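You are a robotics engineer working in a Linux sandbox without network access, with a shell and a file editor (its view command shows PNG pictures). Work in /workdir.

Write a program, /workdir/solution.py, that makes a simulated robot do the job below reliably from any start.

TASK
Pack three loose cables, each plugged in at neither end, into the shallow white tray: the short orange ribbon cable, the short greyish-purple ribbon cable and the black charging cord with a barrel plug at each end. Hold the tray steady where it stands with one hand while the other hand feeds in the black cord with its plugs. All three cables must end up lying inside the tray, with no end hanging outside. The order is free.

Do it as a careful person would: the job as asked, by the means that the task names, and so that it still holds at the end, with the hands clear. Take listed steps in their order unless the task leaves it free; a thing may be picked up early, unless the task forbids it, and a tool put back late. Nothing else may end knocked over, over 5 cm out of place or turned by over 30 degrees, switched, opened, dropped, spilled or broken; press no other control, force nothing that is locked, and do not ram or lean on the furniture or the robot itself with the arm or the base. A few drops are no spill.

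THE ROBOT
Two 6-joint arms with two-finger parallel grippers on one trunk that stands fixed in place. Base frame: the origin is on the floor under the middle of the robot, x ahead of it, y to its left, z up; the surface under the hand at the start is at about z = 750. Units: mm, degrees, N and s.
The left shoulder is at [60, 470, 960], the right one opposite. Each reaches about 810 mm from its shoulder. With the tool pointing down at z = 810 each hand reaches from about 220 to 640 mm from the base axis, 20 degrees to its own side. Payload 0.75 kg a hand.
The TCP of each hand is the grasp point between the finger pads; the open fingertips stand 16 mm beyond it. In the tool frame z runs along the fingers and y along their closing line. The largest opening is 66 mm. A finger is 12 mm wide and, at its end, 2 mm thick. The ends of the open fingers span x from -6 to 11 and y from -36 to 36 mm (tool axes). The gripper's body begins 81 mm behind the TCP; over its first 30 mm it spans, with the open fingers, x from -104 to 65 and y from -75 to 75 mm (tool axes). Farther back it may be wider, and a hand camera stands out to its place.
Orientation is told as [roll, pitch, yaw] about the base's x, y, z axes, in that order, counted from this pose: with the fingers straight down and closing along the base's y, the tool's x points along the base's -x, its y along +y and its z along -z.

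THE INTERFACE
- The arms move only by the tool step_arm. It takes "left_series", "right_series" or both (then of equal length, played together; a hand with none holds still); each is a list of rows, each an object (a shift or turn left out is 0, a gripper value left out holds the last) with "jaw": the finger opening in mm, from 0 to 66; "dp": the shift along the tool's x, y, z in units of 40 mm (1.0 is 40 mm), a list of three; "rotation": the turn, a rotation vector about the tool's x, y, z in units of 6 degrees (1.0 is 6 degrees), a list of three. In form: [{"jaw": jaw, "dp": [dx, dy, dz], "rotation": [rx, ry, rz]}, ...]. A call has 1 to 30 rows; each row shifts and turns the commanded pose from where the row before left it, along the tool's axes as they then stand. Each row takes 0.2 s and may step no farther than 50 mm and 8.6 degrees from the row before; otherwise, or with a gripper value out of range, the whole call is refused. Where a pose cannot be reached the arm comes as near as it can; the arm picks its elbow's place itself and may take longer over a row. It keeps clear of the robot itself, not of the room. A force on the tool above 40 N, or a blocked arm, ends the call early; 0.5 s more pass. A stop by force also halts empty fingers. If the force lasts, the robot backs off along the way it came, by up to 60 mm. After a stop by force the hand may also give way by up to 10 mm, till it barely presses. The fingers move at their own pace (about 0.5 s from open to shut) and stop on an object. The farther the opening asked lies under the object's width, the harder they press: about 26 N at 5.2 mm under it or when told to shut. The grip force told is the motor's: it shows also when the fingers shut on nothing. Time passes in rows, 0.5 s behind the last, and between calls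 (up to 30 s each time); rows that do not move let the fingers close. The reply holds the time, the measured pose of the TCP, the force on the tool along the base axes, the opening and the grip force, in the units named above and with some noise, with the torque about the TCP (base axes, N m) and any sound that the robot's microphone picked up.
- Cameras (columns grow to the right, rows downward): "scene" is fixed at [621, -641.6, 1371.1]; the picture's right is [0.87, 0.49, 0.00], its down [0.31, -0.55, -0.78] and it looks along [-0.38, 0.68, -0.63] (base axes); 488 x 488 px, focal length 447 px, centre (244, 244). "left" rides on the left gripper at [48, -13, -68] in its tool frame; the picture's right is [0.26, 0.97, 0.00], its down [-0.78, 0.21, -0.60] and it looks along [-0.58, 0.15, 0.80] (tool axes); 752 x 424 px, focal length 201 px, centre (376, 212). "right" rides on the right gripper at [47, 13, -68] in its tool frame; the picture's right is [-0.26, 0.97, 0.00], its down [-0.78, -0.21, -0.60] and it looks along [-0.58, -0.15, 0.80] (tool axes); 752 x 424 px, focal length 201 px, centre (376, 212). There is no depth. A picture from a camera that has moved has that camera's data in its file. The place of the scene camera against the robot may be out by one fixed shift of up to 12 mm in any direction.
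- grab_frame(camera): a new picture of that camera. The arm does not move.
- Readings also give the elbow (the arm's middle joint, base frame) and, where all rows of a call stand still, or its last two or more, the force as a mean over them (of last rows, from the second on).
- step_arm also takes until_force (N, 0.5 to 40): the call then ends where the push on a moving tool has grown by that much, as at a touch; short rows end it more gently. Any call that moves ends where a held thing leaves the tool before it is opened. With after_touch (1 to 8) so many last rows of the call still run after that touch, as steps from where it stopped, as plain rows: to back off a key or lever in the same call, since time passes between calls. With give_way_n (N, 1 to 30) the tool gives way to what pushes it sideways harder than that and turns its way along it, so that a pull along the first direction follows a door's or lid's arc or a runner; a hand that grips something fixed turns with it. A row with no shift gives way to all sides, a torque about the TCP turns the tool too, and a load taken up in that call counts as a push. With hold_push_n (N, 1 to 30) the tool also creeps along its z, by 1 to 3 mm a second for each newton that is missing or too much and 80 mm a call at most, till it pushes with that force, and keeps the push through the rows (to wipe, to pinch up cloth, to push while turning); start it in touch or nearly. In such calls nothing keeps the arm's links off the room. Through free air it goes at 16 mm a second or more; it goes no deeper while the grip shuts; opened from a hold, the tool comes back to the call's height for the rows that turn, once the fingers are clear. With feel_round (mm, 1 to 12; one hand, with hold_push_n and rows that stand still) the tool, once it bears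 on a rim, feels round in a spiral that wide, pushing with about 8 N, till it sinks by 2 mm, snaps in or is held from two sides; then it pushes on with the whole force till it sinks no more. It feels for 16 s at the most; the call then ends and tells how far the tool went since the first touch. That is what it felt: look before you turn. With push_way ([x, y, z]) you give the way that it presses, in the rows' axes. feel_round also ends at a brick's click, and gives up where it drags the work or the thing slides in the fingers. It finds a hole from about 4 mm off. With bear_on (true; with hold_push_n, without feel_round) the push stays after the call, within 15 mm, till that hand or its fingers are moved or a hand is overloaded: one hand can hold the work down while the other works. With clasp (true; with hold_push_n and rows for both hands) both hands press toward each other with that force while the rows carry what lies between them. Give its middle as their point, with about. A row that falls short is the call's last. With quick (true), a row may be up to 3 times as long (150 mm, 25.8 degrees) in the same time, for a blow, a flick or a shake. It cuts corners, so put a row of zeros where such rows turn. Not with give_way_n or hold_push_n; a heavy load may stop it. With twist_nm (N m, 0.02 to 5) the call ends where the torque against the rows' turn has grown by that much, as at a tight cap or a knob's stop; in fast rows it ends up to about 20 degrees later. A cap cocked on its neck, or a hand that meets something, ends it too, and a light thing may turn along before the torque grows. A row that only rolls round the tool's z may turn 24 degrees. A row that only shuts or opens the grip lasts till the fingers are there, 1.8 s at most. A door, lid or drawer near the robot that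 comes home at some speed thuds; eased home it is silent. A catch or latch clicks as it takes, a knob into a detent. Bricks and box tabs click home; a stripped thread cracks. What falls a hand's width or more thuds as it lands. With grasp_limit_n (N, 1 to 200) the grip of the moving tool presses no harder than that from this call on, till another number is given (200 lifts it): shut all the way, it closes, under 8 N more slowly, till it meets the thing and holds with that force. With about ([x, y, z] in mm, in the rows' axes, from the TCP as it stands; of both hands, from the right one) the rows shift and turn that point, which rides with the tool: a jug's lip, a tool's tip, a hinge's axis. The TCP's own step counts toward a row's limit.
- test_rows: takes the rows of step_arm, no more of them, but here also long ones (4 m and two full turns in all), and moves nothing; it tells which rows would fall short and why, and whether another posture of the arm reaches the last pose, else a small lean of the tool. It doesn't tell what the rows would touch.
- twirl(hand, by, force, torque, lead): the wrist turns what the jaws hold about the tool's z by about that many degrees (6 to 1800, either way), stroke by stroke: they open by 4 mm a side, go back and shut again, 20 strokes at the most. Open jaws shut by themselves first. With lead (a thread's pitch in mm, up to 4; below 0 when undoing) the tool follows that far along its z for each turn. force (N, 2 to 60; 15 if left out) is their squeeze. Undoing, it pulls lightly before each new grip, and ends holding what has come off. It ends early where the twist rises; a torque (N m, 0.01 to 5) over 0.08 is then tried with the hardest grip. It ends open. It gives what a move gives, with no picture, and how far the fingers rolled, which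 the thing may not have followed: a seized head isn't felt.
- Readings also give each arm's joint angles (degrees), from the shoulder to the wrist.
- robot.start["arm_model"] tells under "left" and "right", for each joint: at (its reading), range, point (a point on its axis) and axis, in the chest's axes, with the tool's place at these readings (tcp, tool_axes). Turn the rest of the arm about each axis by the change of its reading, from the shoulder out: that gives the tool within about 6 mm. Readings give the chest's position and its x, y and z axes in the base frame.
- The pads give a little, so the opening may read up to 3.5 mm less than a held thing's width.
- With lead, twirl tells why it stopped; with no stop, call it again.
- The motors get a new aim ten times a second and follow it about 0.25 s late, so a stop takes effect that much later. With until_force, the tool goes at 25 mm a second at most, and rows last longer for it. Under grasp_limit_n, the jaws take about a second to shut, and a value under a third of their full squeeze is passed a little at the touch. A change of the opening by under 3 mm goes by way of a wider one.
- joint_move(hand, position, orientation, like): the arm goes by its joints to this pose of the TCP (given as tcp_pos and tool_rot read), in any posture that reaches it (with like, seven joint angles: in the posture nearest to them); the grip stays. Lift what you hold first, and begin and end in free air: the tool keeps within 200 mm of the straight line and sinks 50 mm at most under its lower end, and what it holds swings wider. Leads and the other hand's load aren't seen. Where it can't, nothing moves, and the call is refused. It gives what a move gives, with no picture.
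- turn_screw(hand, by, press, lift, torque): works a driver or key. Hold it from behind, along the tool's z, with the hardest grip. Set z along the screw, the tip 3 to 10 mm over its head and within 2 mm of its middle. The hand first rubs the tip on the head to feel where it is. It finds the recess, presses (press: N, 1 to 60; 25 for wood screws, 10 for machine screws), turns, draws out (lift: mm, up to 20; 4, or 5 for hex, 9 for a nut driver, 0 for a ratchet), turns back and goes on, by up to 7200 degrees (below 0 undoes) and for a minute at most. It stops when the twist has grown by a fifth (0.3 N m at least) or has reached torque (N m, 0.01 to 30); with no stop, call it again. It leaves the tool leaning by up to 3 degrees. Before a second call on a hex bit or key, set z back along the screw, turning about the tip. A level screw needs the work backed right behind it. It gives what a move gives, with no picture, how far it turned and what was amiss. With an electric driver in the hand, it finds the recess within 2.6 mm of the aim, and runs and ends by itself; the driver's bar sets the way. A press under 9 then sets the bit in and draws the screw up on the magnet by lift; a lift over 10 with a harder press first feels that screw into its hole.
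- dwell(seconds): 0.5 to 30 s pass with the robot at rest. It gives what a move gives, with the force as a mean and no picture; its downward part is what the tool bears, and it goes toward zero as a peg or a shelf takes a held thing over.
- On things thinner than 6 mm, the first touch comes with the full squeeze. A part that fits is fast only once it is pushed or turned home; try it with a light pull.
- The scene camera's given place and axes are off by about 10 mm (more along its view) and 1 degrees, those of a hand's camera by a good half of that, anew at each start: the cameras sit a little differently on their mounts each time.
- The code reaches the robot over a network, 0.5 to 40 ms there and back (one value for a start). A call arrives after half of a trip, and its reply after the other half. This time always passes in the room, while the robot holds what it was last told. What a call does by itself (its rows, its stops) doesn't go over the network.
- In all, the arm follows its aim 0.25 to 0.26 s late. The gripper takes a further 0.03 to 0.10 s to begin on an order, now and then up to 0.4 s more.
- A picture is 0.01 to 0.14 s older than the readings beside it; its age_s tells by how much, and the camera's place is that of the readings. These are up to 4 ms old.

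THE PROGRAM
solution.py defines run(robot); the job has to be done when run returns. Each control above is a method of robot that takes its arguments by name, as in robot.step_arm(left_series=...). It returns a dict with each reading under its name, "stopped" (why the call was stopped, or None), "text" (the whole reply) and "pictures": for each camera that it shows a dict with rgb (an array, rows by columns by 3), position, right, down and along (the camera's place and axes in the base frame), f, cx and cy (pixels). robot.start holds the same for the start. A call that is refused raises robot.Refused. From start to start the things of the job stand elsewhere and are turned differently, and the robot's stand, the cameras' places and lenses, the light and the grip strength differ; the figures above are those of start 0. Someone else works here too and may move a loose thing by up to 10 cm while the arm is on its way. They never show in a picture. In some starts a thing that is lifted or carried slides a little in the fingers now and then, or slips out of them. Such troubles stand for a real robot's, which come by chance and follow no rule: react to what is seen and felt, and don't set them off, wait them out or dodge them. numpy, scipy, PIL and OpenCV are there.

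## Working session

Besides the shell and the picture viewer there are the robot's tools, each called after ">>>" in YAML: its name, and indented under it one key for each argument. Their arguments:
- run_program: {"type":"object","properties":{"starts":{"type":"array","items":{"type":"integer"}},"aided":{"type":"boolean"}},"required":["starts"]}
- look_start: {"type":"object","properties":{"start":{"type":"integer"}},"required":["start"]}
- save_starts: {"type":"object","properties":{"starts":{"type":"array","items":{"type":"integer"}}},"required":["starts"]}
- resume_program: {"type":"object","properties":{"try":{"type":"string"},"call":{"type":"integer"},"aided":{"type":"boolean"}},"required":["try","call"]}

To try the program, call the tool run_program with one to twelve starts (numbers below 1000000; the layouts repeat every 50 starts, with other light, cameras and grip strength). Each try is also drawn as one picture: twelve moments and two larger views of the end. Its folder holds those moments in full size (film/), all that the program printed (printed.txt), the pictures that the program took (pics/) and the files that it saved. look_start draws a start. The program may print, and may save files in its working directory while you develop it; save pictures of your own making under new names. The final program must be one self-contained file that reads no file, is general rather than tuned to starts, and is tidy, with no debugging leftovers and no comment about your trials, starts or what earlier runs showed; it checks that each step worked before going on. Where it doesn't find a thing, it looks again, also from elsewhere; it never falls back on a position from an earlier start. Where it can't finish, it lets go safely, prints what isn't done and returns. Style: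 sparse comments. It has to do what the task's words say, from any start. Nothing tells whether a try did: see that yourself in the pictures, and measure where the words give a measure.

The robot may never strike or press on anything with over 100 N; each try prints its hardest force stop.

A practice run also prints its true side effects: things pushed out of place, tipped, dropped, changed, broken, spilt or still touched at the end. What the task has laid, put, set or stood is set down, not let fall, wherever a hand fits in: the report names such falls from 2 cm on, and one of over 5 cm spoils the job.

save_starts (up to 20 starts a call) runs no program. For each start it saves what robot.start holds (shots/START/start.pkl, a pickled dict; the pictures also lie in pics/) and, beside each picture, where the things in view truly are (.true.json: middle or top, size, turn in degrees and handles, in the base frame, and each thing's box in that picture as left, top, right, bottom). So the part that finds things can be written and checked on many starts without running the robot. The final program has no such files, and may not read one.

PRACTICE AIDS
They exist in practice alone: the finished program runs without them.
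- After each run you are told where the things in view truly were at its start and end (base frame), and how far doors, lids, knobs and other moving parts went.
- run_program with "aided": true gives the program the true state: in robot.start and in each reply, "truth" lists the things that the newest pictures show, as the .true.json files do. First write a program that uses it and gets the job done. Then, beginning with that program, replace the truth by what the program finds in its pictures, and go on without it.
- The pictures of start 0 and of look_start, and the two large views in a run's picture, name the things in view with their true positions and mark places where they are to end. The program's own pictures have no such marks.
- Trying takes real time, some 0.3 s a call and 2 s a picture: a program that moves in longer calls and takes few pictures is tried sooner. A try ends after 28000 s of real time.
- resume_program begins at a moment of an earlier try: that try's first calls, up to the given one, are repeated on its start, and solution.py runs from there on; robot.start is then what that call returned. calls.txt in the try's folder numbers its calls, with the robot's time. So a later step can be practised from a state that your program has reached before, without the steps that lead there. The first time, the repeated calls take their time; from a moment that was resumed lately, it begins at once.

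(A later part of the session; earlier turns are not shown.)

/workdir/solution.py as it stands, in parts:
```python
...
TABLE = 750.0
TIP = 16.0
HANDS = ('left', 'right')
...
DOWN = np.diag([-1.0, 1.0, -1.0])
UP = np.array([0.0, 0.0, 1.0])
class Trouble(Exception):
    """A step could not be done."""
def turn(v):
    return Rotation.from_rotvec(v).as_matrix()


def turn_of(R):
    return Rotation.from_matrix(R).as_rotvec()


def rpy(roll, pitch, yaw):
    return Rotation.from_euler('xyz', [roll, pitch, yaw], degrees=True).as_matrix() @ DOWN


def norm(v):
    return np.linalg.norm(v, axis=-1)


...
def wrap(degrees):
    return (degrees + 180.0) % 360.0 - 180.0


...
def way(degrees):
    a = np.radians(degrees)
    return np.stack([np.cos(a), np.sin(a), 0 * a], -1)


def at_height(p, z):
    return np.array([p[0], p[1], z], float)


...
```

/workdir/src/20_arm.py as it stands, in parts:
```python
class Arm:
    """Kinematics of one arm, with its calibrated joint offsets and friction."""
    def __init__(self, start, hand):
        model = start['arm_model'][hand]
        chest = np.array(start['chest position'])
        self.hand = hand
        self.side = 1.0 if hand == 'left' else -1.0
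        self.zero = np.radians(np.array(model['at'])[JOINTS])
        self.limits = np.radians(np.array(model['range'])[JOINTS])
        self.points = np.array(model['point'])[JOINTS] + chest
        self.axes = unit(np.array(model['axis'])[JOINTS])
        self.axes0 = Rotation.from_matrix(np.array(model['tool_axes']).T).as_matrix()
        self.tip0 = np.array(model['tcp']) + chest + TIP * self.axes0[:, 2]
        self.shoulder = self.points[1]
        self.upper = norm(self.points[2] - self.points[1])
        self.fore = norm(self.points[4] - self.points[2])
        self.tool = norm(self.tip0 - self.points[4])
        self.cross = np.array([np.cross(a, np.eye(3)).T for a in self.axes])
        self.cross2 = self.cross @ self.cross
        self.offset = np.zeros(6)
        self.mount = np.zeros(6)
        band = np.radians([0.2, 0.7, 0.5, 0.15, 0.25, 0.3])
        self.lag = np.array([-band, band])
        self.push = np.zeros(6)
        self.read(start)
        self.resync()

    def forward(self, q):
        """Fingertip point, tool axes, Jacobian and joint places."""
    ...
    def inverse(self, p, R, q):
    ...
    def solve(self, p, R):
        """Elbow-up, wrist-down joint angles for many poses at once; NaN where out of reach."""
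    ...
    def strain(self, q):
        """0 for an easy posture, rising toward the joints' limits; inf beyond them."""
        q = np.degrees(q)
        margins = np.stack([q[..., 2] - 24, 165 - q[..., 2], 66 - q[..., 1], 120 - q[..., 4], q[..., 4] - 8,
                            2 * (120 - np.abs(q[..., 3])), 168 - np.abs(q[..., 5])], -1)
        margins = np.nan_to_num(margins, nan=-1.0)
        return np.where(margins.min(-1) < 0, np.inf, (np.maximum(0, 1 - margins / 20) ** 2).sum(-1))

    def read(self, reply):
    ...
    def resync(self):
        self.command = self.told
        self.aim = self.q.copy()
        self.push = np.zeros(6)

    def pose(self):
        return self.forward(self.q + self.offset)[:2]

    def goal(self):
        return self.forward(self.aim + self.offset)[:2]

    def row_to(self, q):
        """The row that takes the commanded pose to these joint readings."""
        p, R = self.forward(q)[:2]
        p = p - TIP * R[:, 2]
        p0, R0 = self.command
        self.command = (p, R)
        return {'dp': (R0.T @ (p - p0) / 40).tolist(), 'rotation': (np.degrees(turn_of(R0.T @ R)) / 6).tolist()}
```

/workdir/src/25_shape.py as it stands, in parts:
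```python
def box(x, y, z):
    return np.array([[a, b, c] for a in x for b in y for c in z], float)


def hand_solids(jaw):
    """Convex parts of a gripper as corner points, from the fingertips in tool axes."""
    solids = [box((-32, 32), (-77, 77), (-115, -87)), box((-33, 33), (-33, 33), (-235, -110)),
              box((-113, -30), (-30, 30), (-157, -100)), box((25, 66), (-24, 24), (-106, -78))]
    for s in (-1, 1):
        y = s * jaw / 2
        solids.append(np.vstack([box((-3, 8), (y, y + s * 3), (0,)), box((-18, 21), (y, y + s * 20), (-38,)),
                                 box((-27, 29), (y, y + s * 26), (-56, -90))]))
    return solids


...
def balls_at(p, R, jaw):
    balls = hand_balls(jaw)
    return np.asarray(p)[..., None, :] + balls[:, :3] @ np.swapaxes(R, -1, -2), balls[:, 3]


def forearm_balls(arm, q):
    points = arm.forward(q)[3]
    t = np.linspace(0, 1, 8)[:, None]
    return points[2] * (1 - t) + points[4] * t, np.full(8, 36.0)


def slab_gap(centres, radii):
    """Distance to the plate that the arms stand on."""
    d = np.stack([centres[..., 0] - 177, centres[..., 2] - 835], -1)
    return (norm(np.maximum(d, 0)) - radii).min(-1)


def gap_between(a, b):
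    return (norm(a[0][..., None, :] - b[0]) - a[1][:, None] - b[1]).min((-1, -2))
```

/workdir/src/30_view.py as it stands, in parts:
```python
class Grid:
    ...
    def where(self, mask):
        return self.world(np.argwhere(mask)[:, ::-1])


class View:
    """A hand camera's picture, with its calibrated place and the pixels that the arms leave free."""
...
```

View /workdir/v/s.png

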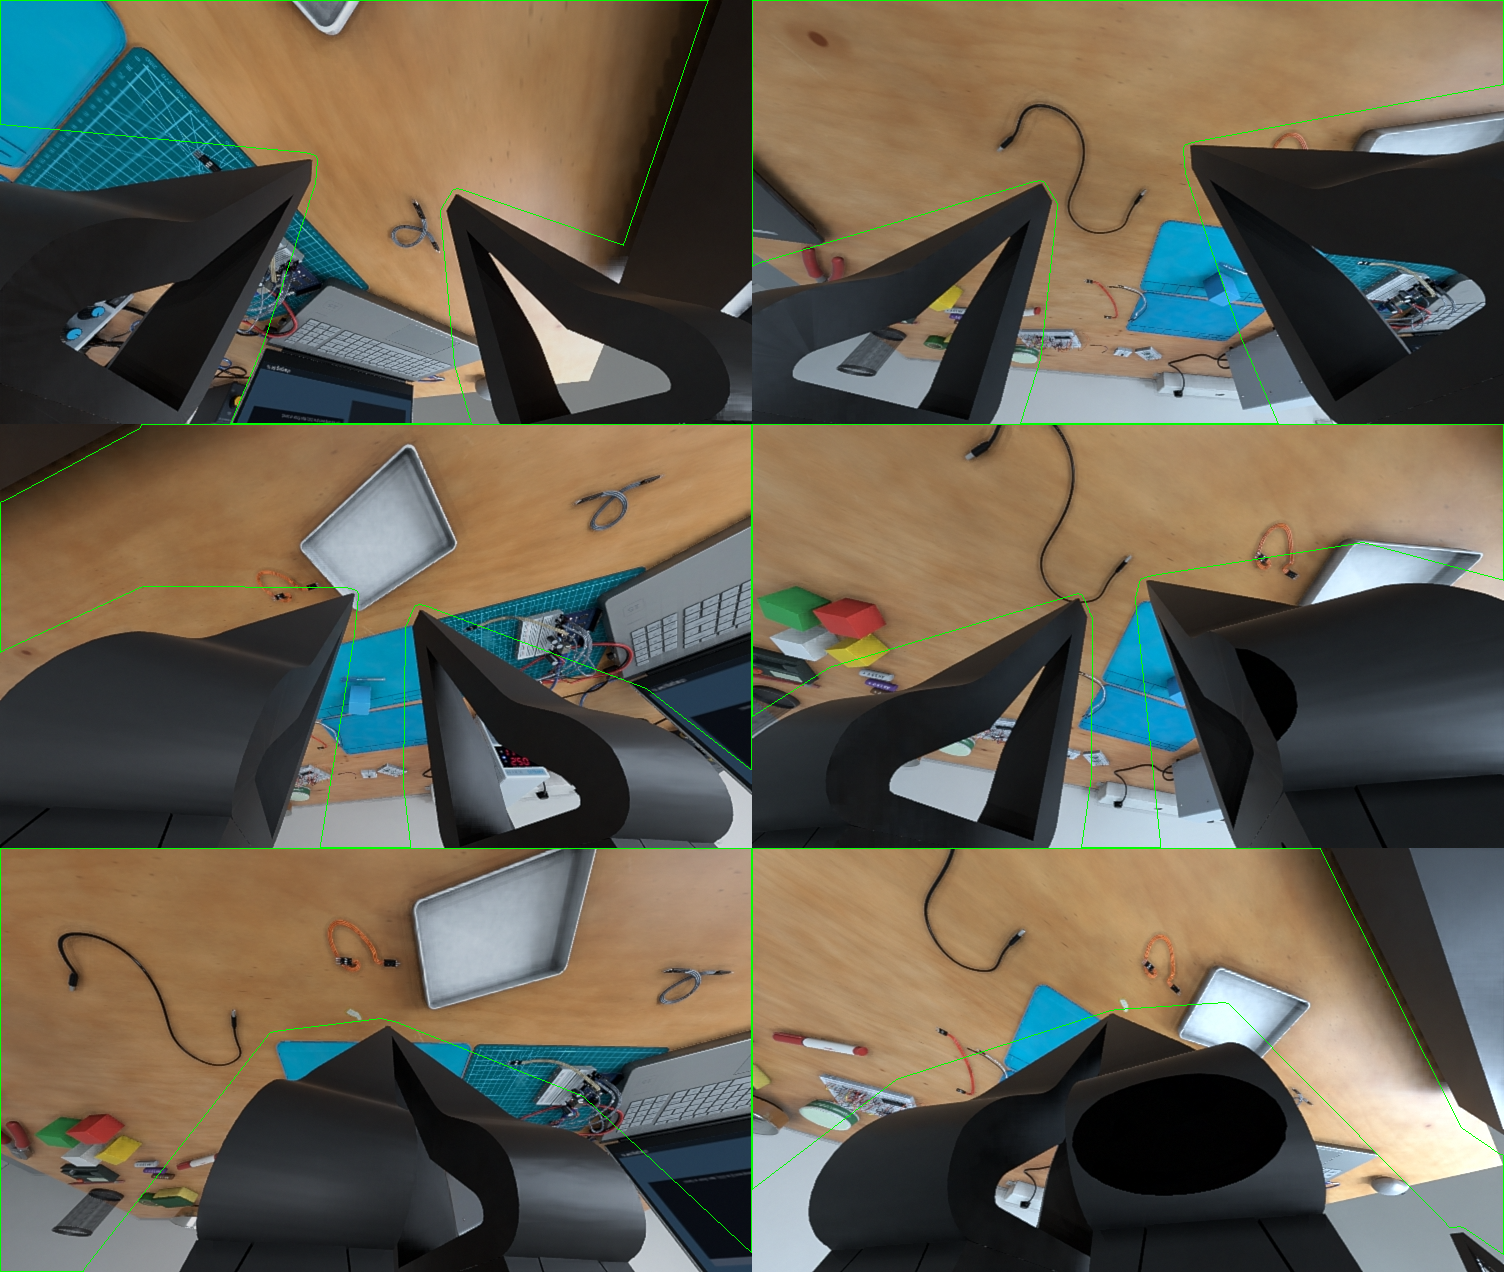

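```bash
cd /workdir; python3 - <<'EOF'
s=open('src/25_shape.py').read()
s=s.replace("box((-18, 21), (y, y + s * 20), (-38,))","box((-17, 19), (y, y + s * 17), (-38,))").replace("box((-27, 29), (y, y + s * 26), (-56, -90))","box((-25, 26), (y, y + s * 24), (-57, -90))")
open('src/25_shape.py','w').write(s)
EOF
cat > src/40_rig.py <<'EOF'

def leaning(lean, yaw):
    """Tool axes for a yaw, with the hand's body leaning toward lean (degrees along x and y)."""
    lean, yaw = np.asarray(lean, float), np.asarray(yaw, float)
    tilt = np.radians(np.stack([-lean[..., 1], lean[..., 0], 0 * lean[..., 0]], -1))
    spin = np.radians(yaw)[..., None] * UP
    return (turn(tilt.reshape(-1, 3)).reshape(tilt.shape + (3,))
            @ turn(spin.reshape(-1, 3)).reshape(spin.shape + (3,)) @ DOWN)


LEANS = np.array([(x, y) for x in range(-49, 50, 7) for y in range(-49, 50, 7) if np.hypot(x, y) < 52], float)


class Rig:
    """Both arms: planning clear postures, moving and looking."""

    def __init__(self, robot):
        self.robot = robot
        self.arms = [Arm(robot.start, hand) for hand in HANDS]
        self.left, self.right = self.arms
        self.stopped = None

    def other(self, arm):
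        return self.right if arm is self.left else self.left

    def snap(self, arm):
        picture = self.robot.grab_frame(camera=arm.hand)['pictures'][arm.hand]
        return View(picture, arm, self.other(arm))

    def send(self, rows, **options):
        """Plays rows {arm: [...]}; False if the robot cut them short."""
        count = max(len(r) for r in rows.values())
        rows = {arm: r + [{'dp': [0, 0, 0]}] * (count - len(r)) for arm, r in rows.items()}
        for i in range(0, count, 30):
            reply = self.robot.step_arm(**{arm.hand + '_series': r[i:i + 30] for arm, r in rows.items()}, **options)
            for arm in self.arms:
                arm.read(reply)
            self.stopped = reply['stopped']
            if self.stopped:
                print('stopped:', self.stopped)
                self.regain(list(rows))
                return False
        return True

    def regain(self, arms):
        """After a stop the commanded pose is the measured one, or is set to it."""
        for arm in arms:
            arm.resync()

    def rows_along(self, arm, path, speed):
        """Eased rows through joint postures, leading each joint by its friction."""
        path = np.vstack([arm.aim + arm.offset, path])
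        cost = [0.0]
        for a, b in zip(path[:-1], path[1:]):
            poses = [arm.forward(a + t * (b - a))[:2] for t in np.linspace(0, 1, 4)]
            cost.append(1e-6 + sum(max(norm(p - o) / speed, np.degrees(norm(turn_of(O.T @ R))) / min(6.0, speed / 2.5))
                                   for (o, O), (p, R) in zip(poses[:-1], poses[1:])))
        cost = np.cumsum(cost)
        n = int(np.ceil(cost[-1])) + 2
        weights = np.minimum(np.arange(1, n + 1), np.arange(n, 0, -1)).clip(max=3)
        while cost[-1] * weights.max() / weights.sum() > 1.02:
            n += 1
            weights = np.minimum(np.arange(1, n + 1), np.arange(n, 0, -1)).clip(max=3)
        times = cost[-1] * np.cumsum(weights) / weights.sum()
        rows, arm.run = [], np.zeros(6)
        for q in np.stack([np.interp(times, cost, c) for c in path.T], -1) - arm.offset:
            step = q - arm.aim
            arm.run = np.where(step * arm.run >= 0, arm.run + step, step)
            push = np.where(step > 0, np.minimum(arm.push + 4 * step, np.maximum(arm.lag[1], arm.push)),
                            np.maximum(arm.push + 4 * step, np.minimum(arm.lag[0], arm.push)))
            push = np.where(np.abs(arm.run) > 0.01, arm.lag[(step > 0).astype(int), np.arange(6)], push)
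            rows += arm.rows_to(q, push)
        return rows

    def play(self, paths, speed=28.0, jaw=None, wait=0, free=True):
        rows = {arm: self.rows_along(arm, path, speed) + [{'dp': [0, 0, 0]}] * wait for arm, path in paths.items()}
        if jaw is not None:
            for r in rows.values():
                r[0]['jaw'] = float(jaw)
        if not self.send(rows):
            return False
        for arm in paths:
            if free:
                arm.learn_lag()
        return True

    def settle(self, arm, within=1.2):
        """Nudges the joints till the fingertips stand where they were sent."""
        for _ in range(5):
            if norm(arm.pose()[0] - arm.goal()[0]) < within:
                return True
            error = arm.aim - arm.q
            pull = arm.push + error
            push = np.where(error > 0, np.maximum(pull, 0.8 * arm.lag[1]), np.minimum(pull, 0.8 * arm.lag[0]))
            push = np.clip(np.where(np.abs(error) > 7e-4, push, arm.push), -0.06, 0.06)
            if not self.send({arm: arm.rows_to(arm.aim, push) + [{'dp': [0, 0, 0]}]}):
                return False
        return norm(arm.pose()[0] - arm.goal()[0]) < 3 * within

    def jaws(self, arm, width, wait=2, **options):
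        return self.send({arm: [{'jaw': float(width)}] + [{'dp': [0, 0, 0]}] * wait}, **options)

    def joints(self, arm, p, R):
        q = arm.solve(p, R)
        q = None if np.isnan(q).any() else arm.inverse(p, R, q)
        if q is None:
            raise Trouble('a pose is out of reach')
        return q

    def line(self, arm, p, R=None):
        """Postures along the straight line from the present aim."""
        p0, R0 = arm.goal()
        spin = np.zeros(3) if R is None else turn_of(R0.T @ R)
        q, path = arm.aim + arm.offset, []
        for t in np.linspace(0, 1, int(norm(p - p0) / 12) + 2)[1:]:
            q = arm.inverse(p0 + t * (p - p0), R0 @ turn(t * spin), q)
            if q is None:
                raise Trouble('a line leaves the reach')
            path.append(q)
        return path

    def slide(self, arm, p, R=None, speed=12.0, **options):
        return self.play({arm: self.line(arm, p, R)}, speed, **options)

    def obstacle(self, arm, q=None):
        """The balls of the other arm."""
        other = self.other(arm)
        q = other.q + other.offset if q is None else q
        hand, forearm = balls_at(*other.forward(q)[:2], other.width), forearm_balls(other, q)
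        return np.vstack([hand[0], forearm[0]]), np.r_[hand[1], forearm[1]]

    def awkwardness(self, arm, p, R, jaw, obstacle=None):
        """Cost of poses by joint limits and nearness to the plate, the table and the other arm."""
        q = arm.solve(p, R)
        centres, radii = balls_at(p, R, jaw)
        body = radii > 14
        apart = gap_between((centres, radii), self.obstacle(arm) if obstacle is None else obstacle)
        gap = np.minimum(np.minimum(apart - 8, slab_gap(centres, radii) - 6),
                         (centres[..., body, 2] - radii[body]).min(-1) - TABLE + 6)
        return q, arm.strain(q) + np.where(gap < 0, np.inf, 2 * np.maximum(0, 1 - gap / 22) ** 2)

    def plan(self, arm, points, yaws, jaw, first=None, ends=(1.0, 1.0)):
        """The easiest postures through fingertip points and yaws, leaning as needed: cost and leans."""
        points, yaws = np.asarray(points, float), np.asarray(yaws, float)
        obstacle = self.obstacle(arm)
        change = norm(LEANS[:, None] - LEANS)
        change = np.where(change < 15, (change / 20) ** 2, np.inf)
        total, back, before = None, [], None
        for i, (p, yaw) in enumerate(zip(points, yaws)):
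            q, cost = self.awkwardness(arm, p, leaning(LEANS, np.full(len(LEANS), yaw)), jaw, obstacle)
            weight = ends[0] if i == 0 else ends[1] if i == len(points) - 1 else 0.15
            across = np.abs(LEANS @ way(yaw + 90)[:2])
            cost = cost + weight * ((norm(LEANS) / 35) ** 2 + (across / 18) ** 2)
            if i == 0:
                total = cost if first is None else np.where(norm(LEANS - first) < 1, 0, np.inf)
            else:
                jump = np.nan_to_num(np.abs(q[:, None] - before).max(-1), nan=9.0) > 1.2
                steps = total[None] + np.where(jump, np.inf, change)
                back.append(steps.argmin(1))
                total = steps.min(1) + cost
            before = q
        picks = [total.argmin()]
        for b in back[::-1]:
            picks.append(b[picks[-1]])
        return total.min(), LEANS[picks[::-1]]

    def postures(self, arm, points, yaws, leans):
        return [self.joints(arm, p, leaning(lean, yaw)) for p, yaw, lean in zip(points, yaws, leans)]

    def is_clear(self, arm, path, floor):
        obstacle, start = self.obstacle(arm), arm.aim + arm.offset
        for a, b in zip([start] + path[:-1], path):
            for t in np.linspace(0, 1, int(np.abs(b - a).max() / 0.06) + 2)[1:]:
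                q = a + t * (b - a)
                p, R = arm.forward(q)[:2]
                hand = balls_at(p, R, arm.width)
                if (p[2] < floor or slab_gap(*hand) < 3 or gap_between(hand, obstacle) < 4
                        or gap_between(forearm_balls(arm, q), obstacle) < 4):
                    return False
        return True

    def travel(self, arm, q, jaw=None, speed=28.0):
        """Goes through free air to a posture, by a detour if the direct way isn't clear."""
        start = arm.aim + arm.offset
        (p0, R0), (p1, R1) = arm.goal(), arm.forward(q)[:2]
        floor = min(p0[2], p1[2], TABLE + 60) - 4
        aside = np.array([0, arm.side, 0])
        middle = np.array([330, 0, 0])
        for shift in (None, 50 * UP, 40 * UP + 70 * aside, 90 * UP + 140 * aside, 130 * UP + 220 * aside):
            path = [q]
            if shift is not None:
                vias = [arm.inverse(p + shift + (middle - p) * [norm(shift) / 400, 0, 0], R, s)
                        for p, R, s in ((p0, R0, start), (p1, R1, q))]
                path = [v for v in vias if v is not None and np.isfinite(arm.strain(v))] + path
            if self.is_clear(arm, path, floor):
                if not self.play({arm: path}, speed, jaw):
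                    raise Trouble('the arm was stopped on its way')
                return
        raise Trouble('no clear way for the %s hand' % arm.hand)

EOF
python3 - <<'EOF'
s=open('/workdir/src/20_arm.py').read()
i=s.index("    def row_to(self")
s=s[:i]+'''    def learn_lag(self):
        for j in np.flatnonzero(np.abs(self.run) > 0.015):
            up = int(self.run[j] > 0)
            lag = 0.35 * self.lag[up, j] + 0.65 * (self.aim + self.push - self.q)[j]
            self.lag[up, j] = np.clip(lag, *((-0.04, 0.0), (0.0, 0.03))[up])

    def rows_to(self, aim, push):
        """The rows that take the commanded pose to these joint readings, led by push."""
        self.aim, self.push = aim, push
        p, R = self.forward(aim + push)[:2]
        p = p - TIP * R[:, 2]
        (p0, R0), self.command = self.command, (p, R)
        spin = turn_of(R0.T @ R)
        n = int(max(norm(p - p0) / 46, np.degrees(norm(spin)) / 8.2)) + 1
        return [{'dp': ((R0 @ turn(spin * i / n)).T @ (p - p0) / (40 * n)).tolist(),
                 'rotation': (np.degrees(spin) / (6 * n)).tolist()} for i in range(n)]

'''
s=s.replace("        self.push = np.zeros(6)\n        self.read(start)","        self.run = np.zeros(6)\n        self.read(start)")
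s=s.replace("band = np.radians([0.2, 0.7, 0.5, 0.15, 0.25, 0.3])\n        self.lag = np.array([-band, band])","self.lag = np.radians([[-0.2, -1.3, -0.4, -0.1, -0.35, -0.25], [0.2, 0.55, 0.5, 0.2, 0.25, 0.25]])")
open('/workdir/src/20_arm.py','w').write(s)
EOF
cat > dev/e6.py <<'EOF'
import pickle
np.set_printoptions(precision=1, suppress=True, linewidth=200)
def truth(robot, rig, cam='scene'):
    return robot.grab_frame(camera=cam)['truth']
def plugs(T): return [(np.array(t['centre']),t['yaw']) for t in T if 'barrel' in t['name']]
def carry(rig, arm, pts, hs, z0=750, zend=752, speed=10, hook=None):
    best=None
    for flip in (0,180):
        c,l=rig.plan(arm,pts,np.array(hs)+flip,22)
        if best is None or c<best[0]: best=(c,l,flip)
    c,l,flip=best; print('plan',c,flip,l[0],l[-1])
    if not np.isfinite(c): raise Trouble('noplan')
    yaws=np.array(hs)+flip; Q=rig.postures(arm,pts,yaws,l); R=leaning(l[0],yaws[0])
    rig.travel(arm,rig.joints(arm,pts[0]-45*R[:,2],R),jaw=22)
    rig.slide(arm,pts[0]-12*R[:,2]); rig.settle(arm)
    rig.slide(arm,pts[0]-[0,0,1.5],speed=5,free=False)
    rig.jaws(arm,0); print('grip',arm.width,arm.pose()[0]-pts[0])
    if hook is None: rig.play({arm:Q[1:]},speed)
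    else:
        for part in np.array_split(np.array(Q[1:]),hook[0]): rig.play({arm:part},speed); hook[1]()
    print('end',arm.width,arm.pose()[0]-pts[-1])
    rig.jaws(arm,16)
    p,R=arm.goal(); rig.slide(arm,p-60*R[:,2],speed=14)
def arc(p,h,r,deg,step=15):
    n=int(abs(deg)/step)+1; s=np.sign(deg); c=p+r*way(h+90*s)
    hs=h+np.linspace(0,deg,n+1)[1:]
    return [c-r*way(a+90*s) for a in hs], list(hs)
def straight(p,q,h0,h1):
    n=int(max(norm(q-p)/20,abs(h1-h0)/15))+1; t=np.linspace(0,1,n+1)[1:]
    return [p+u*(q-p) for u in t], list(h0+t*(h1-h0))
def overview(rig, arm, c):
    p=np.array([c[0]-30,c[1],930.]); co,l=rig.plan(arm,[p],[0],0)
    rig.travel(arm,rig.postures(arm,[p],[0],l)[0],jaw=0); return rig.robot.grab_frame(camera=arm.hand)['truth']
def run(robot):
    rig=Rig(robot); L,R=rig.arms
    T=robot.start['truth']; tray=[t for t in T if 'tray' in t['name']][0]
    c=at_height(tray['centre'],750); ty=(tray['yaw'])%180
    u=way(ty); v=way(ty+90)
    (pa,ha),(pb,hb)=sorted(plugs(T),key=lambda t:-t[0][1])
    rig.travel(L,rig.joints(L,np.array([330,380,950.]),rpy(0,0,-20)))
    # right hand stages plug A
    spot=c-u*150-v*25; spot[2]=750
    pa=at_height(pa,750); h1=ha+wrap(ty-ha)
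    P,H=[pa,pa+30*UP],[ha,ha]
    a,b=straight(P[-1],spot+30*UP,ha,h1); P+=a;H+=b; P.append(spot+1*UP); H.append(h1)
    carry(rig,R,P,H)
    rig.travel(R,rig.joints(R,np.array([330,-330,950.]),rpy(0,0,60)))
    T=truth(robot,rig); pa,ha=min(plugs(T),key=lambda t:norm(t[0]-spot)); pa=at_height(pa,750)
    # hook A counter-clockwise
    h1=ha+wrap(ty-ha)
    P,H=[pa,pa+35*UP],[ha,ha]
    a,b=straight(P[-1],c-v*36-u*40+35*UP,ha,h1); P+=a;H+=b
    a,b=straight(P[-1],c-v*36+u*22+25*UP,h1,h1); P+=a;H+=b
    a,b=arc(P[-1],h1,36,180); P+=a;H+=b
    a,b=straight(P[-1],c+v*36-u*40+10*UP,H[-1],H[-1]); P+=a;H+=b
    P.append(at_height(P[-1],754));H.append(H[-1])
    carry(rig,L,P,H,hook=(3,lambda:robot.grab_frame(camera='scene')))
    overview(rig,L,c-u*50)
    T=truth(robot,rig); pb,hb=max(plugs(T),key=lambda t:norm(t[0]-c)); pb=at_height(pb,750); print(pb,hb)
    # hook B clockwise
    h0=hb+wrap(ty+180-hb)
    P,H=[pb,pb+40*UP],[hb,hb]
    a,b=straight(P[-1],c-u*110+v*30+90*UP,hb,h0-120); P+=a;H+=b
    a,b=straight(P[-1],c-u*30+v*36+60*UP,H[-1],h0-180); P+=a;H+=b
    a,b=straight(P[-1],c+u*40+v*25+20*UP,H[-1],h0-200); P+=a;H+=b
    P.append(at_height(P[-1],755));H.append(H[-1])
    carry(rig,L,P,H,hook=(3,lambda:robot.grab_frame(camera='scene')))
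    overview(rig,L,c)
    T=truth(robot,rig); print([t for t in T if 'spare' in t['name']])
EOF
cat src/[1234]*.py dev/e6.py > solution.py
```

```text
(no output)
```

>>> run_program:
  starts: [0,26]
  aided: true

```text
start 0: the program ran to its end; ended at 107 s after 50 calls; force stops 0; side effects: none; picture: runs/008_start0/film.png
truly, at the start (base frame, mm): rainbow jumper ribbon middle [347.0, -19.0, 753.0]; cube tray middle [331.0, 127.0, 760.0], turned -70.0 degrees; purple jumper ribbon middle [369.0, 387.0, 754.0]; barrel plug middle [439.0, -182.0, 753.0], turned 162.0 degrees; barrel plug middle [397.0, -354.0, 753.0], turned -45.0 degrees; rainbow ribbon connector middle [360.0, -29.0, 753.0], turned -91.0 degrees; white ribbon connector middle [496.0, 233.0, 753.0], turned -85.0 degrees; white jumper ribbon middle [498.0, 308.0, 771.0]; purple ribbon connector middle [353.0, 357.0, 754.0], turned -90.0 degrees; spare power lead middle [437.0, -263.0, 753.0]; rainbow ribbon plug middle [360.0, 23.0, 751.0], turned -129.0 degrees; navy ribbon plug middle [503.0, 361.0, 768.0], turned -89.0 degrees; violet ribbon plug middle [510.0, 356.0, 768.0], turned -89.0 degrees; white ribbon plug middle [521.0, 359.0, 768.0], turned -89.0 degrees; purple ribbon plug middle [353.0, 413.0, 754.0], turned 180.0 degrees; wired breadboard middle [541.0, 338.0, 756.0], turned -89.0 degrees
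truly, at the end (base frame, mm): rainbow jumper ribbon middle [344.0, -6.0, 753.0]; cube tray middle [331.0, 126.0, 760.0], turned -70.0 degrees; purple jumper ribbon middle [369.0, 387.0, 754.0]; barrel plug middle [310.0, 78.0, 758.0], turned -75.0 degrees; barrel plug middle [292.0, 150.0, 765.0], turned 80.0 degrees; spare power lead middle [344.0, 109.0, 769.0]; rainbow ribbon plug middle [350.0, 38.0, 751.0], turned -141.0 degrees; rainbow ribbon connector middle [358.0, -15.0, 753.0], turned -85.0 degrees; purple ribbon connector middle [353.0, 357.0, 754.0], turned -90.0 degrees; white jumper ribbon middle [498.0, 308.0, 771.0]; mini screwdriver middle [560.0, 31.0, 756.0], turned -106.0 degrees; near silicone mat middle [568.0, 13.0, 752.0], turned -88.0 degrees; small blue cube middle [600.0, 11.0, 772.0], turned -113.0 degrees; wired breadboard middle [541.0, 338.0, 756.0], turned -89.0 degrees; green craft mat middle [572.0, 314.0, 751.0], turned -89.0 degrees; navy jumper ribbon middle [580.0, 359.0, 792.0]
plan 0.6116611021280164 0 [0. 0.] [ 0. -7.]
grip 5.1 [-0.1  1.7  0.6]
end 5.1 [0.3 2.  1.5]
plan 1.3891210071095599 180 [-7.  7.] [ 0. 14.]
grip 4.8 [ 0.3 -3.8  3.4]
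end 5.3 [0.9 2.4 4.1]
[ 397. -121.  750.] -53.0
plan 6.3704963764916105 180 [-7. 35.] [0. 0.]
grip 5.0 [ 3.8 -0.3  4.6]
end 5.2 [ 3.5 -0.6  6.3]
[{'name': 'spare power lead', 'centre': [344.0, 109.0, 769.0], 'corners': [[404.0, 90.0, 776.0], [394.0, 138.0, 774.0], [290.0, 139.0, 775.0], [336.0, 64.0, 756.0]], 'top_z': 795.0}]

start 26: the program ran to its end; ended at 106 s after 46 calls; force stops 0; side effects: none; picture: runs/008_start26/film.png
truly, at the start (base frame, mm): rainbow jumper ribbon middle [346.0, -16.0, 756.0]; cube tray middle [285.0, 147.0, 760.0], turned -84.0 degrees; purple jumper ribbon middle [369.0, 387.0, 754.0]; barrel plug middle [447.0, -165.0, 753.0], turned -115.0 degrees; barrel plug middle [358.0, -350.0, 753.0], turned -100.0 degrees; white ribbon connector middle [496.0, 233.0, 753.0], turned -85.0 degrees; rainbow ribbon plug middle [360.0, 23.0, 751.0], turned 179.0 degrees; white jumper ribbon middle [498.0, 308.0, 771.0]; rainbow ribbon connector middle [360.0, -29.0, 751.0], turned -90.0 degrees; mini screwdriver middle [560.0, 31.0, 756.0], turned -106.0 degrees; purple ribbon connector middle [353.0, 357.0, 754.0], turned -90.0 degrees; near silicone mat middle [568.0, 13.0, 752.0], turned -88.0 degrees; spare power lead middle [404.0, -178.0, 754.0]; small blue cube middle [600.0, 11.0, 772.0], turned -113.0 degrees; wired breadboard middle [541.0, 338.0, 756.0], turned -89.0 degrees; short capacitor middle [542.0, 353.0, 768.0], turned -89.0 degrees
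truly, at the end (base frame, mm): rainbow jumper ribbon middle [344.0, 36.0, 758.0]; cube tray middle [286.0, 147.0, 760.0], turned -84.0 degrees; purple jumper ribbon middle [369.0, 387.0, 754.0]; barrel plug middle [265.0, 162.0, 757.0], turned -96.0 degrees; barrel plug middle [258.0, 194.0, 758.0], turned 73.0 degrees; spare power lead middle [311.0, 180.0, 760.0]; rainbow ribbon plug middle [304.0, 34.0, 753.0], turned 109.0 degrees; rainbow ribbon connector middle [349.0, 54.0, 754.0], turned 29.0 degrees; purple ribbon connector middle [353.0, 357.0, 754.0], turned -90.0 degrees; white jumper ribbon middle [498.0, 308.0, 771.0]; mini screwdriver middle [560.0, 31.0, 756.0], turned -106.0 degrees; wired breadboard middle [541.0, 338.0, 756.0], turned -89.0 degrees; near silicone mat middle [568.0, 13.0, 752.0], turned -88.0 degrees; green craft mat middle [572.0, 314.0, 751.0], turned -89.0 degrees; small blue cube middle [600.0, 11.0, 772.0], turned -113.0 degrees; grey jumper wire middle [564.0, 378.0, 792.0]
plan 0.08880252073303936 180 [0. 0.] [0. 0.]
grip 5.2 [ 0.9 -2.6  0. ]
end 5.2 [-1.4 -0.7 -1. ]
plan 1.7787563073123223 180 [0. 0.] [14.  0.]
grip 4.4 [1.5 1.6 1.9]
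end 5.4 [ 2.1 -0.8  2.6]
[367. -14. 750.] -86.0
plan 1.2034479837875782 180 [0. 7.] [7. 0.]
grip 5.2 [ 1.4 -0.9  1.2]
end 5.2 [ 0.7 -1.1  2.8]
[{'name': 'spare power lead', 'centre': [311.0, 180.0, 760.0], 'corners': [[364.0, 211.0, 752.0], [295.0, 241.0, 762.0], [255.0, 145.0, 756.0], [337.0, 127.0, 772.0]], 'top_z': 773.0}]
```

```bash
cd /workdir; ls; ls src dev runs; wc -l src/*.py dev/*.py; ls runs/008_start0 runs/008_start0/pics
```

```text
dev
pics
runs
shots
solution.py
src
start0
v
dev:
a2.py
a3.py
a4.py
a5.py
base.py
e1.py
e2.py
e3.py
e4.py
e5.py
e6.py
kin.py
sheet.py
t_cal.py

runs:
003_start0
004_start0
004_start2
004_start9
005_start0
006_start0
006_start10
006_start11
006_start12
006_start8
006_start9
007_start0
007_start15
008_start0
008_start26

src:
10_head.py
20_arm.py
25_shape.py
30_view.py
40_rig.py
   70 src/10_head.py
  120 src/20_arm.py
   49 src/25_shape.py
  176 src/30_view.py
  200 src/40_rig.py
   23 dev/a2.py
   16 dev/a3.py
   53 dev/a4.py
   60 dev/a5.py
   47 dev/base.py
   31 dev/e1.py
   23 dev/e2.py
   24 dev/e3.py
   26 dev/e4.py
   38 dev/e5.py
   69 dev/e6.py
   29 dev/kin.py
   14 dev/sheet.py
   23 dev/t_cal.py
 1091 total
runs/008_start0:
calls.txt
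film
film.png
pics
printed.txt
solution.py

runs/008_start0/pics:
000_left.json
000_left.png
000_right.json
000_right.png
000_scene.json
000_scene.png
015_scene.json
015_scene.png
025_scene.json
025_scene.png
029_scene.json
029_scene.png
032_scene.json
032_scene.png
037_left.json
037_left.png
038_scene.json
038_scene.png
053_scene.json
053_scene.png
056_scene.json
056_scene.png
058_scene.json
058_scene.png
063_left.json
063_left.png
064_scene.json
064_scene.png
```

```bash
cd /workdir; cat src/10_head.py src/20_arm.py src/25_shape.py
```

```text
"""Packs two ribbon cables and a charging cord into a tray.

All lengths are mm in the base frame. A pose is (point, axes) of a hand's fingertips.
"""
import cv2
import numpy as np
from scipy import ndimage
from scipy.optimize import least_squares
from scipy.spatial import cKDTree
from scipy.spatial.transform import Rotation

TABLE = 750.0
TIP = 16.0
HANDS = ('left', 'right')
JOINTS = [0, 1, 3, 4, 5, 6]
DOWN = np.diag([-1.0, 1.0, -1.0])
UP = np.array([0.0, 0.0, 1.0])


class Trouble(Exception):
    """A step could not be done."""


def turn(v):
    return Rotation.from_rotvec(v).as_matrix()


def turn_of(R):
    return Rotation.from_matrix(R).as_rotvec()


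def rpy(roll, pitch, yaw):
    return Rotation.from_euler('xyz', [roll, pitch, yaw], degrees=True).as_matrix() @ DOWN


def norm(v):
    return np.linalg.norm(v, axis=-1)


def unit(v):
    v = np.asarray(v, float)
    return v / (norm(v)[..., None] + 1e-9)


def wrap(degrees):
    return (degrees + 180.0) % 360.0 - 180.0


def heading(v):
    return np.degrees(np.arctan2(v[..., 1], v[..., 0]))


def way(degrees):
    a = np.radians(degrees)
    return np.stack([np.cos(a), np.sin(a), 0 * a], -1)


def at_height(p, z):
    return np.array([p[0], p[1], z], float)


def run_length(points):
    return np.r_[0.0, np.cumsum(norm(np.diff(points, axis=0)))]


def resample(points, step):
    s = run_length(points)
    t = np.linspace(0, s[-1], max(2, int(round(s[-1] / step)) + 1))
    return np.stack([np.interp(t, s, c) for c in np.asarray(points).T], -1)


class Arm:
    """Kinematics of one arm, with its calibrated joint offsets and friction."""

    def __init__(self, start, hand):
        model = start['arm_model'][hand]
        chest = np.array(start['chest position'])
        self.hand = hand
        self.side = 1.0 if hand == 'left' else -1.0
        self.zero = np.radians(np.array(model['at'])[JOINTS])
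        self.limits = np.radians(np.array(model['range'])[JOINTS])
        self.points = np.array(model['point'])[JOINTS] + chest
        self.axes = unit(np.array(model['axis'])[JOINTS])
        self.axes0 = Rotation.from_matrix(np.array(model['tool_axes']).T).as_matrix()
        self.tip0 = np.array(model['tcp']) + chest + TIP * self.axes0[:, 2]
        self.shoulder = self.points[1]
        self.upper = norm(self.points[2] - self.points[1])
        self.fore = norm(self.points[4] - self.points[2])
        self.tool = norm(self.tip0 - self.points[4])
        self.cross = np.array([np.cross(a, np.eye(3)).T for a in self.axes])
        self.cross2 = self.cross @ self.cross
        self.offset = np.zeros(6)
        self.mount = np.zeros(6)
        self.lag = np.radians([[-0.2, -1.3, -0.4, -0.1, -0.35, -0.25], [0.2, 0.55, 0.5, 0.2, 0.25, 0.25]])
        self.run = np.zeros(6)
        self.read(start)
        self.resync()

    def forward(self, q):
        """Fingertip point, tool axes, Jacobian and joint places."""
        a = (q - self.zero)[:, None, None]
        turns = np.eye(3) + np.sin(a) * self.cross + (1 - np.cos(a)) * self.cross2
        R, t, axes, points = np.eye(3), np.zeros(3), [], []
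        for Q, axis, c in zip(turns, self.axes, self.points):
            axes.append(R @ axis)
            points.append(R @ c + t)
            t, R = t + R @ (c - Q @ c), R @ Q
        p, axes, points = R @ self.tip0 + t, np.array(axes), np.array(points)
        return p, R @ self.axes0, np.vstack([np.cross(axes, p - points).T, axes.T]), points

    def inverse(self, p, R, q):
        for _ in range(40):
            now, axes, J, _ = self.forward(q)
            error = np.r_[(p - now) / 300, turn_of(R @ axes.T)]
            if norm(error) < 1e-5:
                return q
            J = np.vstack([J[:3] / 300, J[3:]])
            step = np.linalg.solve(J.T @ J + 1e-5 * np.eye(6), J.T @ error)
            q = q + step * min(1.0, 0.4 / np.abs(step).max())
        return None

    def solve(self, p, R):
        """Elbow-up, wrist-down joint angles for many poses at once; NaN where out of reach."""
        p, R = np.broadcast_arrays(np.asarray(p, float)[..., None], R)
        d = p[..., 0] - self.tool * R[..., 2] - self.shoulder
        azimuth = np.arctan2(d[..., 1], d[..., 0])
        reach, bend = norm(d), np.arctan2(60, 300)
        with np.errstate(invalid='ignore'):
            inner = np.arccos((self.upper ** 2 + reach ** 2 - self.fore ** 2) / (2 * self.upper * reach))
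            elbow = np.arccos((reach ** 2 - self.upper ** 2 - self.fore ** 2) / (2 * self.upper * self.fore))
        lean = np.arctan2(norm(d[..., :2]), d[..., 2]) - inner
        out = way(np.degrees(azimuth))
        across = np.cross(UP, out)
        fore = np.sin(lean + elbow)[..., None] * out + np.cos(lean + elbow)[..., None] * UP
        under = np.cross(across, fore)
        z = R[..., 2]
        roll = np.arctan2(-(z * across).sum(-1), (z * under).sum(-1))
        hinge = np.cos(roll)[..., None] * across + np.sin(roll)[..., None] * under
        spin = np.arctan2((hinge * R[..., 0]).sum(-1), (hinge * R[..., 1]).sum(-1))
        pitch = np.arccos(np.clip((z * fore).sum(-1), -1, 1))
        s = -self.side
        return np.stack([s * azimuth, lean - bend, elbow + bend, -s * roll, pitch, s * spin], -1)

    def strain(self, q):
        """0 for an easy posture, rising toward the joints' limits; inf beyond them."""
        q = np.degrees(q)
        margins = np.stack([q[..., 2] - 24, 165 - q[..., 2], 66 - q[..., 1], 120 - q[..., 4], q[..., 4] - 8,
                            2 * (120 - np.abs(q[..., 3])), 168 - np.abs(q[..., 5])], -1)
        margins = np.nan_to_num(margins, nan=-1.0)
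        return np.where(margins.min(-1) < 0, np.inf, (np.maximum(0, 1 - margins / 20) ** 2).sum(-1))

    def read(self, reply):
        h = self.hand
        R = rpy(*reply[h + '_tool_rot'])
        rough = np.radians(np.array(reply[h + '_joint angles'])[JOINTS])
        self.told = (np.array(reply[h + '_tcp_pos'], float), R)
        fine = self.inverse(self.told[0] + TIP * R[:, 2], R, rough)
        self.q = rough if fine is None or np.abs(fine - rough).max() > 0.02 else fine
        self.force = np.array(reply[h + '_force'])
        self.width = reply[h + '_gripper_width']
        self.grip = reply[h + '_grip_force']

    def resync(self):
        self.command = self.told
        self.aim = self.q.copy()
        self.push = np.zeros(6)

    def pose(self):
        return self.forward(self.q + self.offset)[:2]

    def goal(self):
        return self.forward(self.aim + self.offset)[:2]

    def learn_lag(self):
        for j in np.flatnonzero(np.abs(self.run) > 0.015):
            up = int(self.run[j] > 0)
            lag = 0.35 * self.lag[up, j] + 0.65 * (self.aim + self.push - self.q)[j]
            self.lag[up, j] = np.clip(lag, *((-0.04, 0.0), (0.0, 0.03))[up])

    def rows_to(self, aim, push):
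        """The rows that take the commanded pose to these joint readings, led by push."""
        self.aim, self.push = aim, push
        p, R = self.forward(aim + push)[:2]
        p = p - TIP * R[:, 2]
        (p0, R0), self.command = self.command, (p, R)
        spin = turn_of(R0.T @ R)
        n = int(max(norm(p - p0) / 46, np.degrees(norm(spin)) / 8.2)) + 1
        return [{'dp': ((R0 @ turn(spin * i / n)).T @ (p - p0) / (40 * n)).tolist(),
                 'rotation': (np.degrees(spin) / (6 * n)).tolist()} for i in range(n)]


def box(x, y, z):
    return np.array([[a, b, c] for a in x for b in y for c in z], float)


def hand_solids(jaw):
    """Convex parts of a gripper as corner points, from the fingertips in tool axes."""
    solids = [box((-32, 32), (-77, 77), (-115, -87)), box((-33, 33), (-33, 33), (-235, -110)),
              box((-113, -30), (-30, 30), (-157, -100)), box((25, 66), (-24, 24), (-106, -78))]
    for s in (-1, 1):
        y = s * jaw / 2
        solids.append(np.vstack([box((-3, 8), (y, y + s * 3), (0,)), box((-17, 19), (y, y + s * 17), (-38,)),
                                 box((-25, 26), (y, y + s * 24), (-57, -90))]))
    return solids


def hand_balls(jaw):
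    """Balls (x, y, z, radius) that cover a gripper, in the same axes."""
    balls = [(0, y, -101, 27) for y in (-58, -30, 0, 30, 58)]
    balls += [(0, 0, z, 38) for z in (-135, -175, -215)]
    balls += [(x, y, z, 27) for x, z in ((-88, -124), (-55, -134)) for y in (-8, 8)]
    balls += [(50, y, -92, 16) for y in (-10, 10)]
    for s in (-1, 1):
        y = s * jaw / 2
        balls += [(2, y + s * 2, -7, 7), (2, y + s * 5, -20, 13), (1, y + s * 9, -37, 20)]
        balls += [(x, y + s * 12, -64, 20) for x in (-10, 12)]
    return np.array(balls, float)


def balls_at(p, R, jaw):
    balls = hand_balls(jaw)
    return np.asarray(p)[..., None, :] + balls[:, :3] @ np.swapaxes(R, -1, -2), balls[:, 3]


def forearm_balls(arm, q):
    points = arm.forward(q)[3]
    t = np.linspace(0, 1, 8)[:, None]
    return points[2] * (1 - t) + points[4] * t, np.full(8, 36.0)


def slab_gap(centres, radii):
    """Distance to the plate that the arms stand on."""
    d = np.stack([centres[..., 0] - 177, centres[..., 2] - 835], -1)
    return (norm(np.maximum(d, 0)) - radii).min(-1)


def gap_between(a, b):
    return (norm(a[0][..., None, :] - b[0]) - a[1][:, None] - b[1]).min((-1, -2))
```

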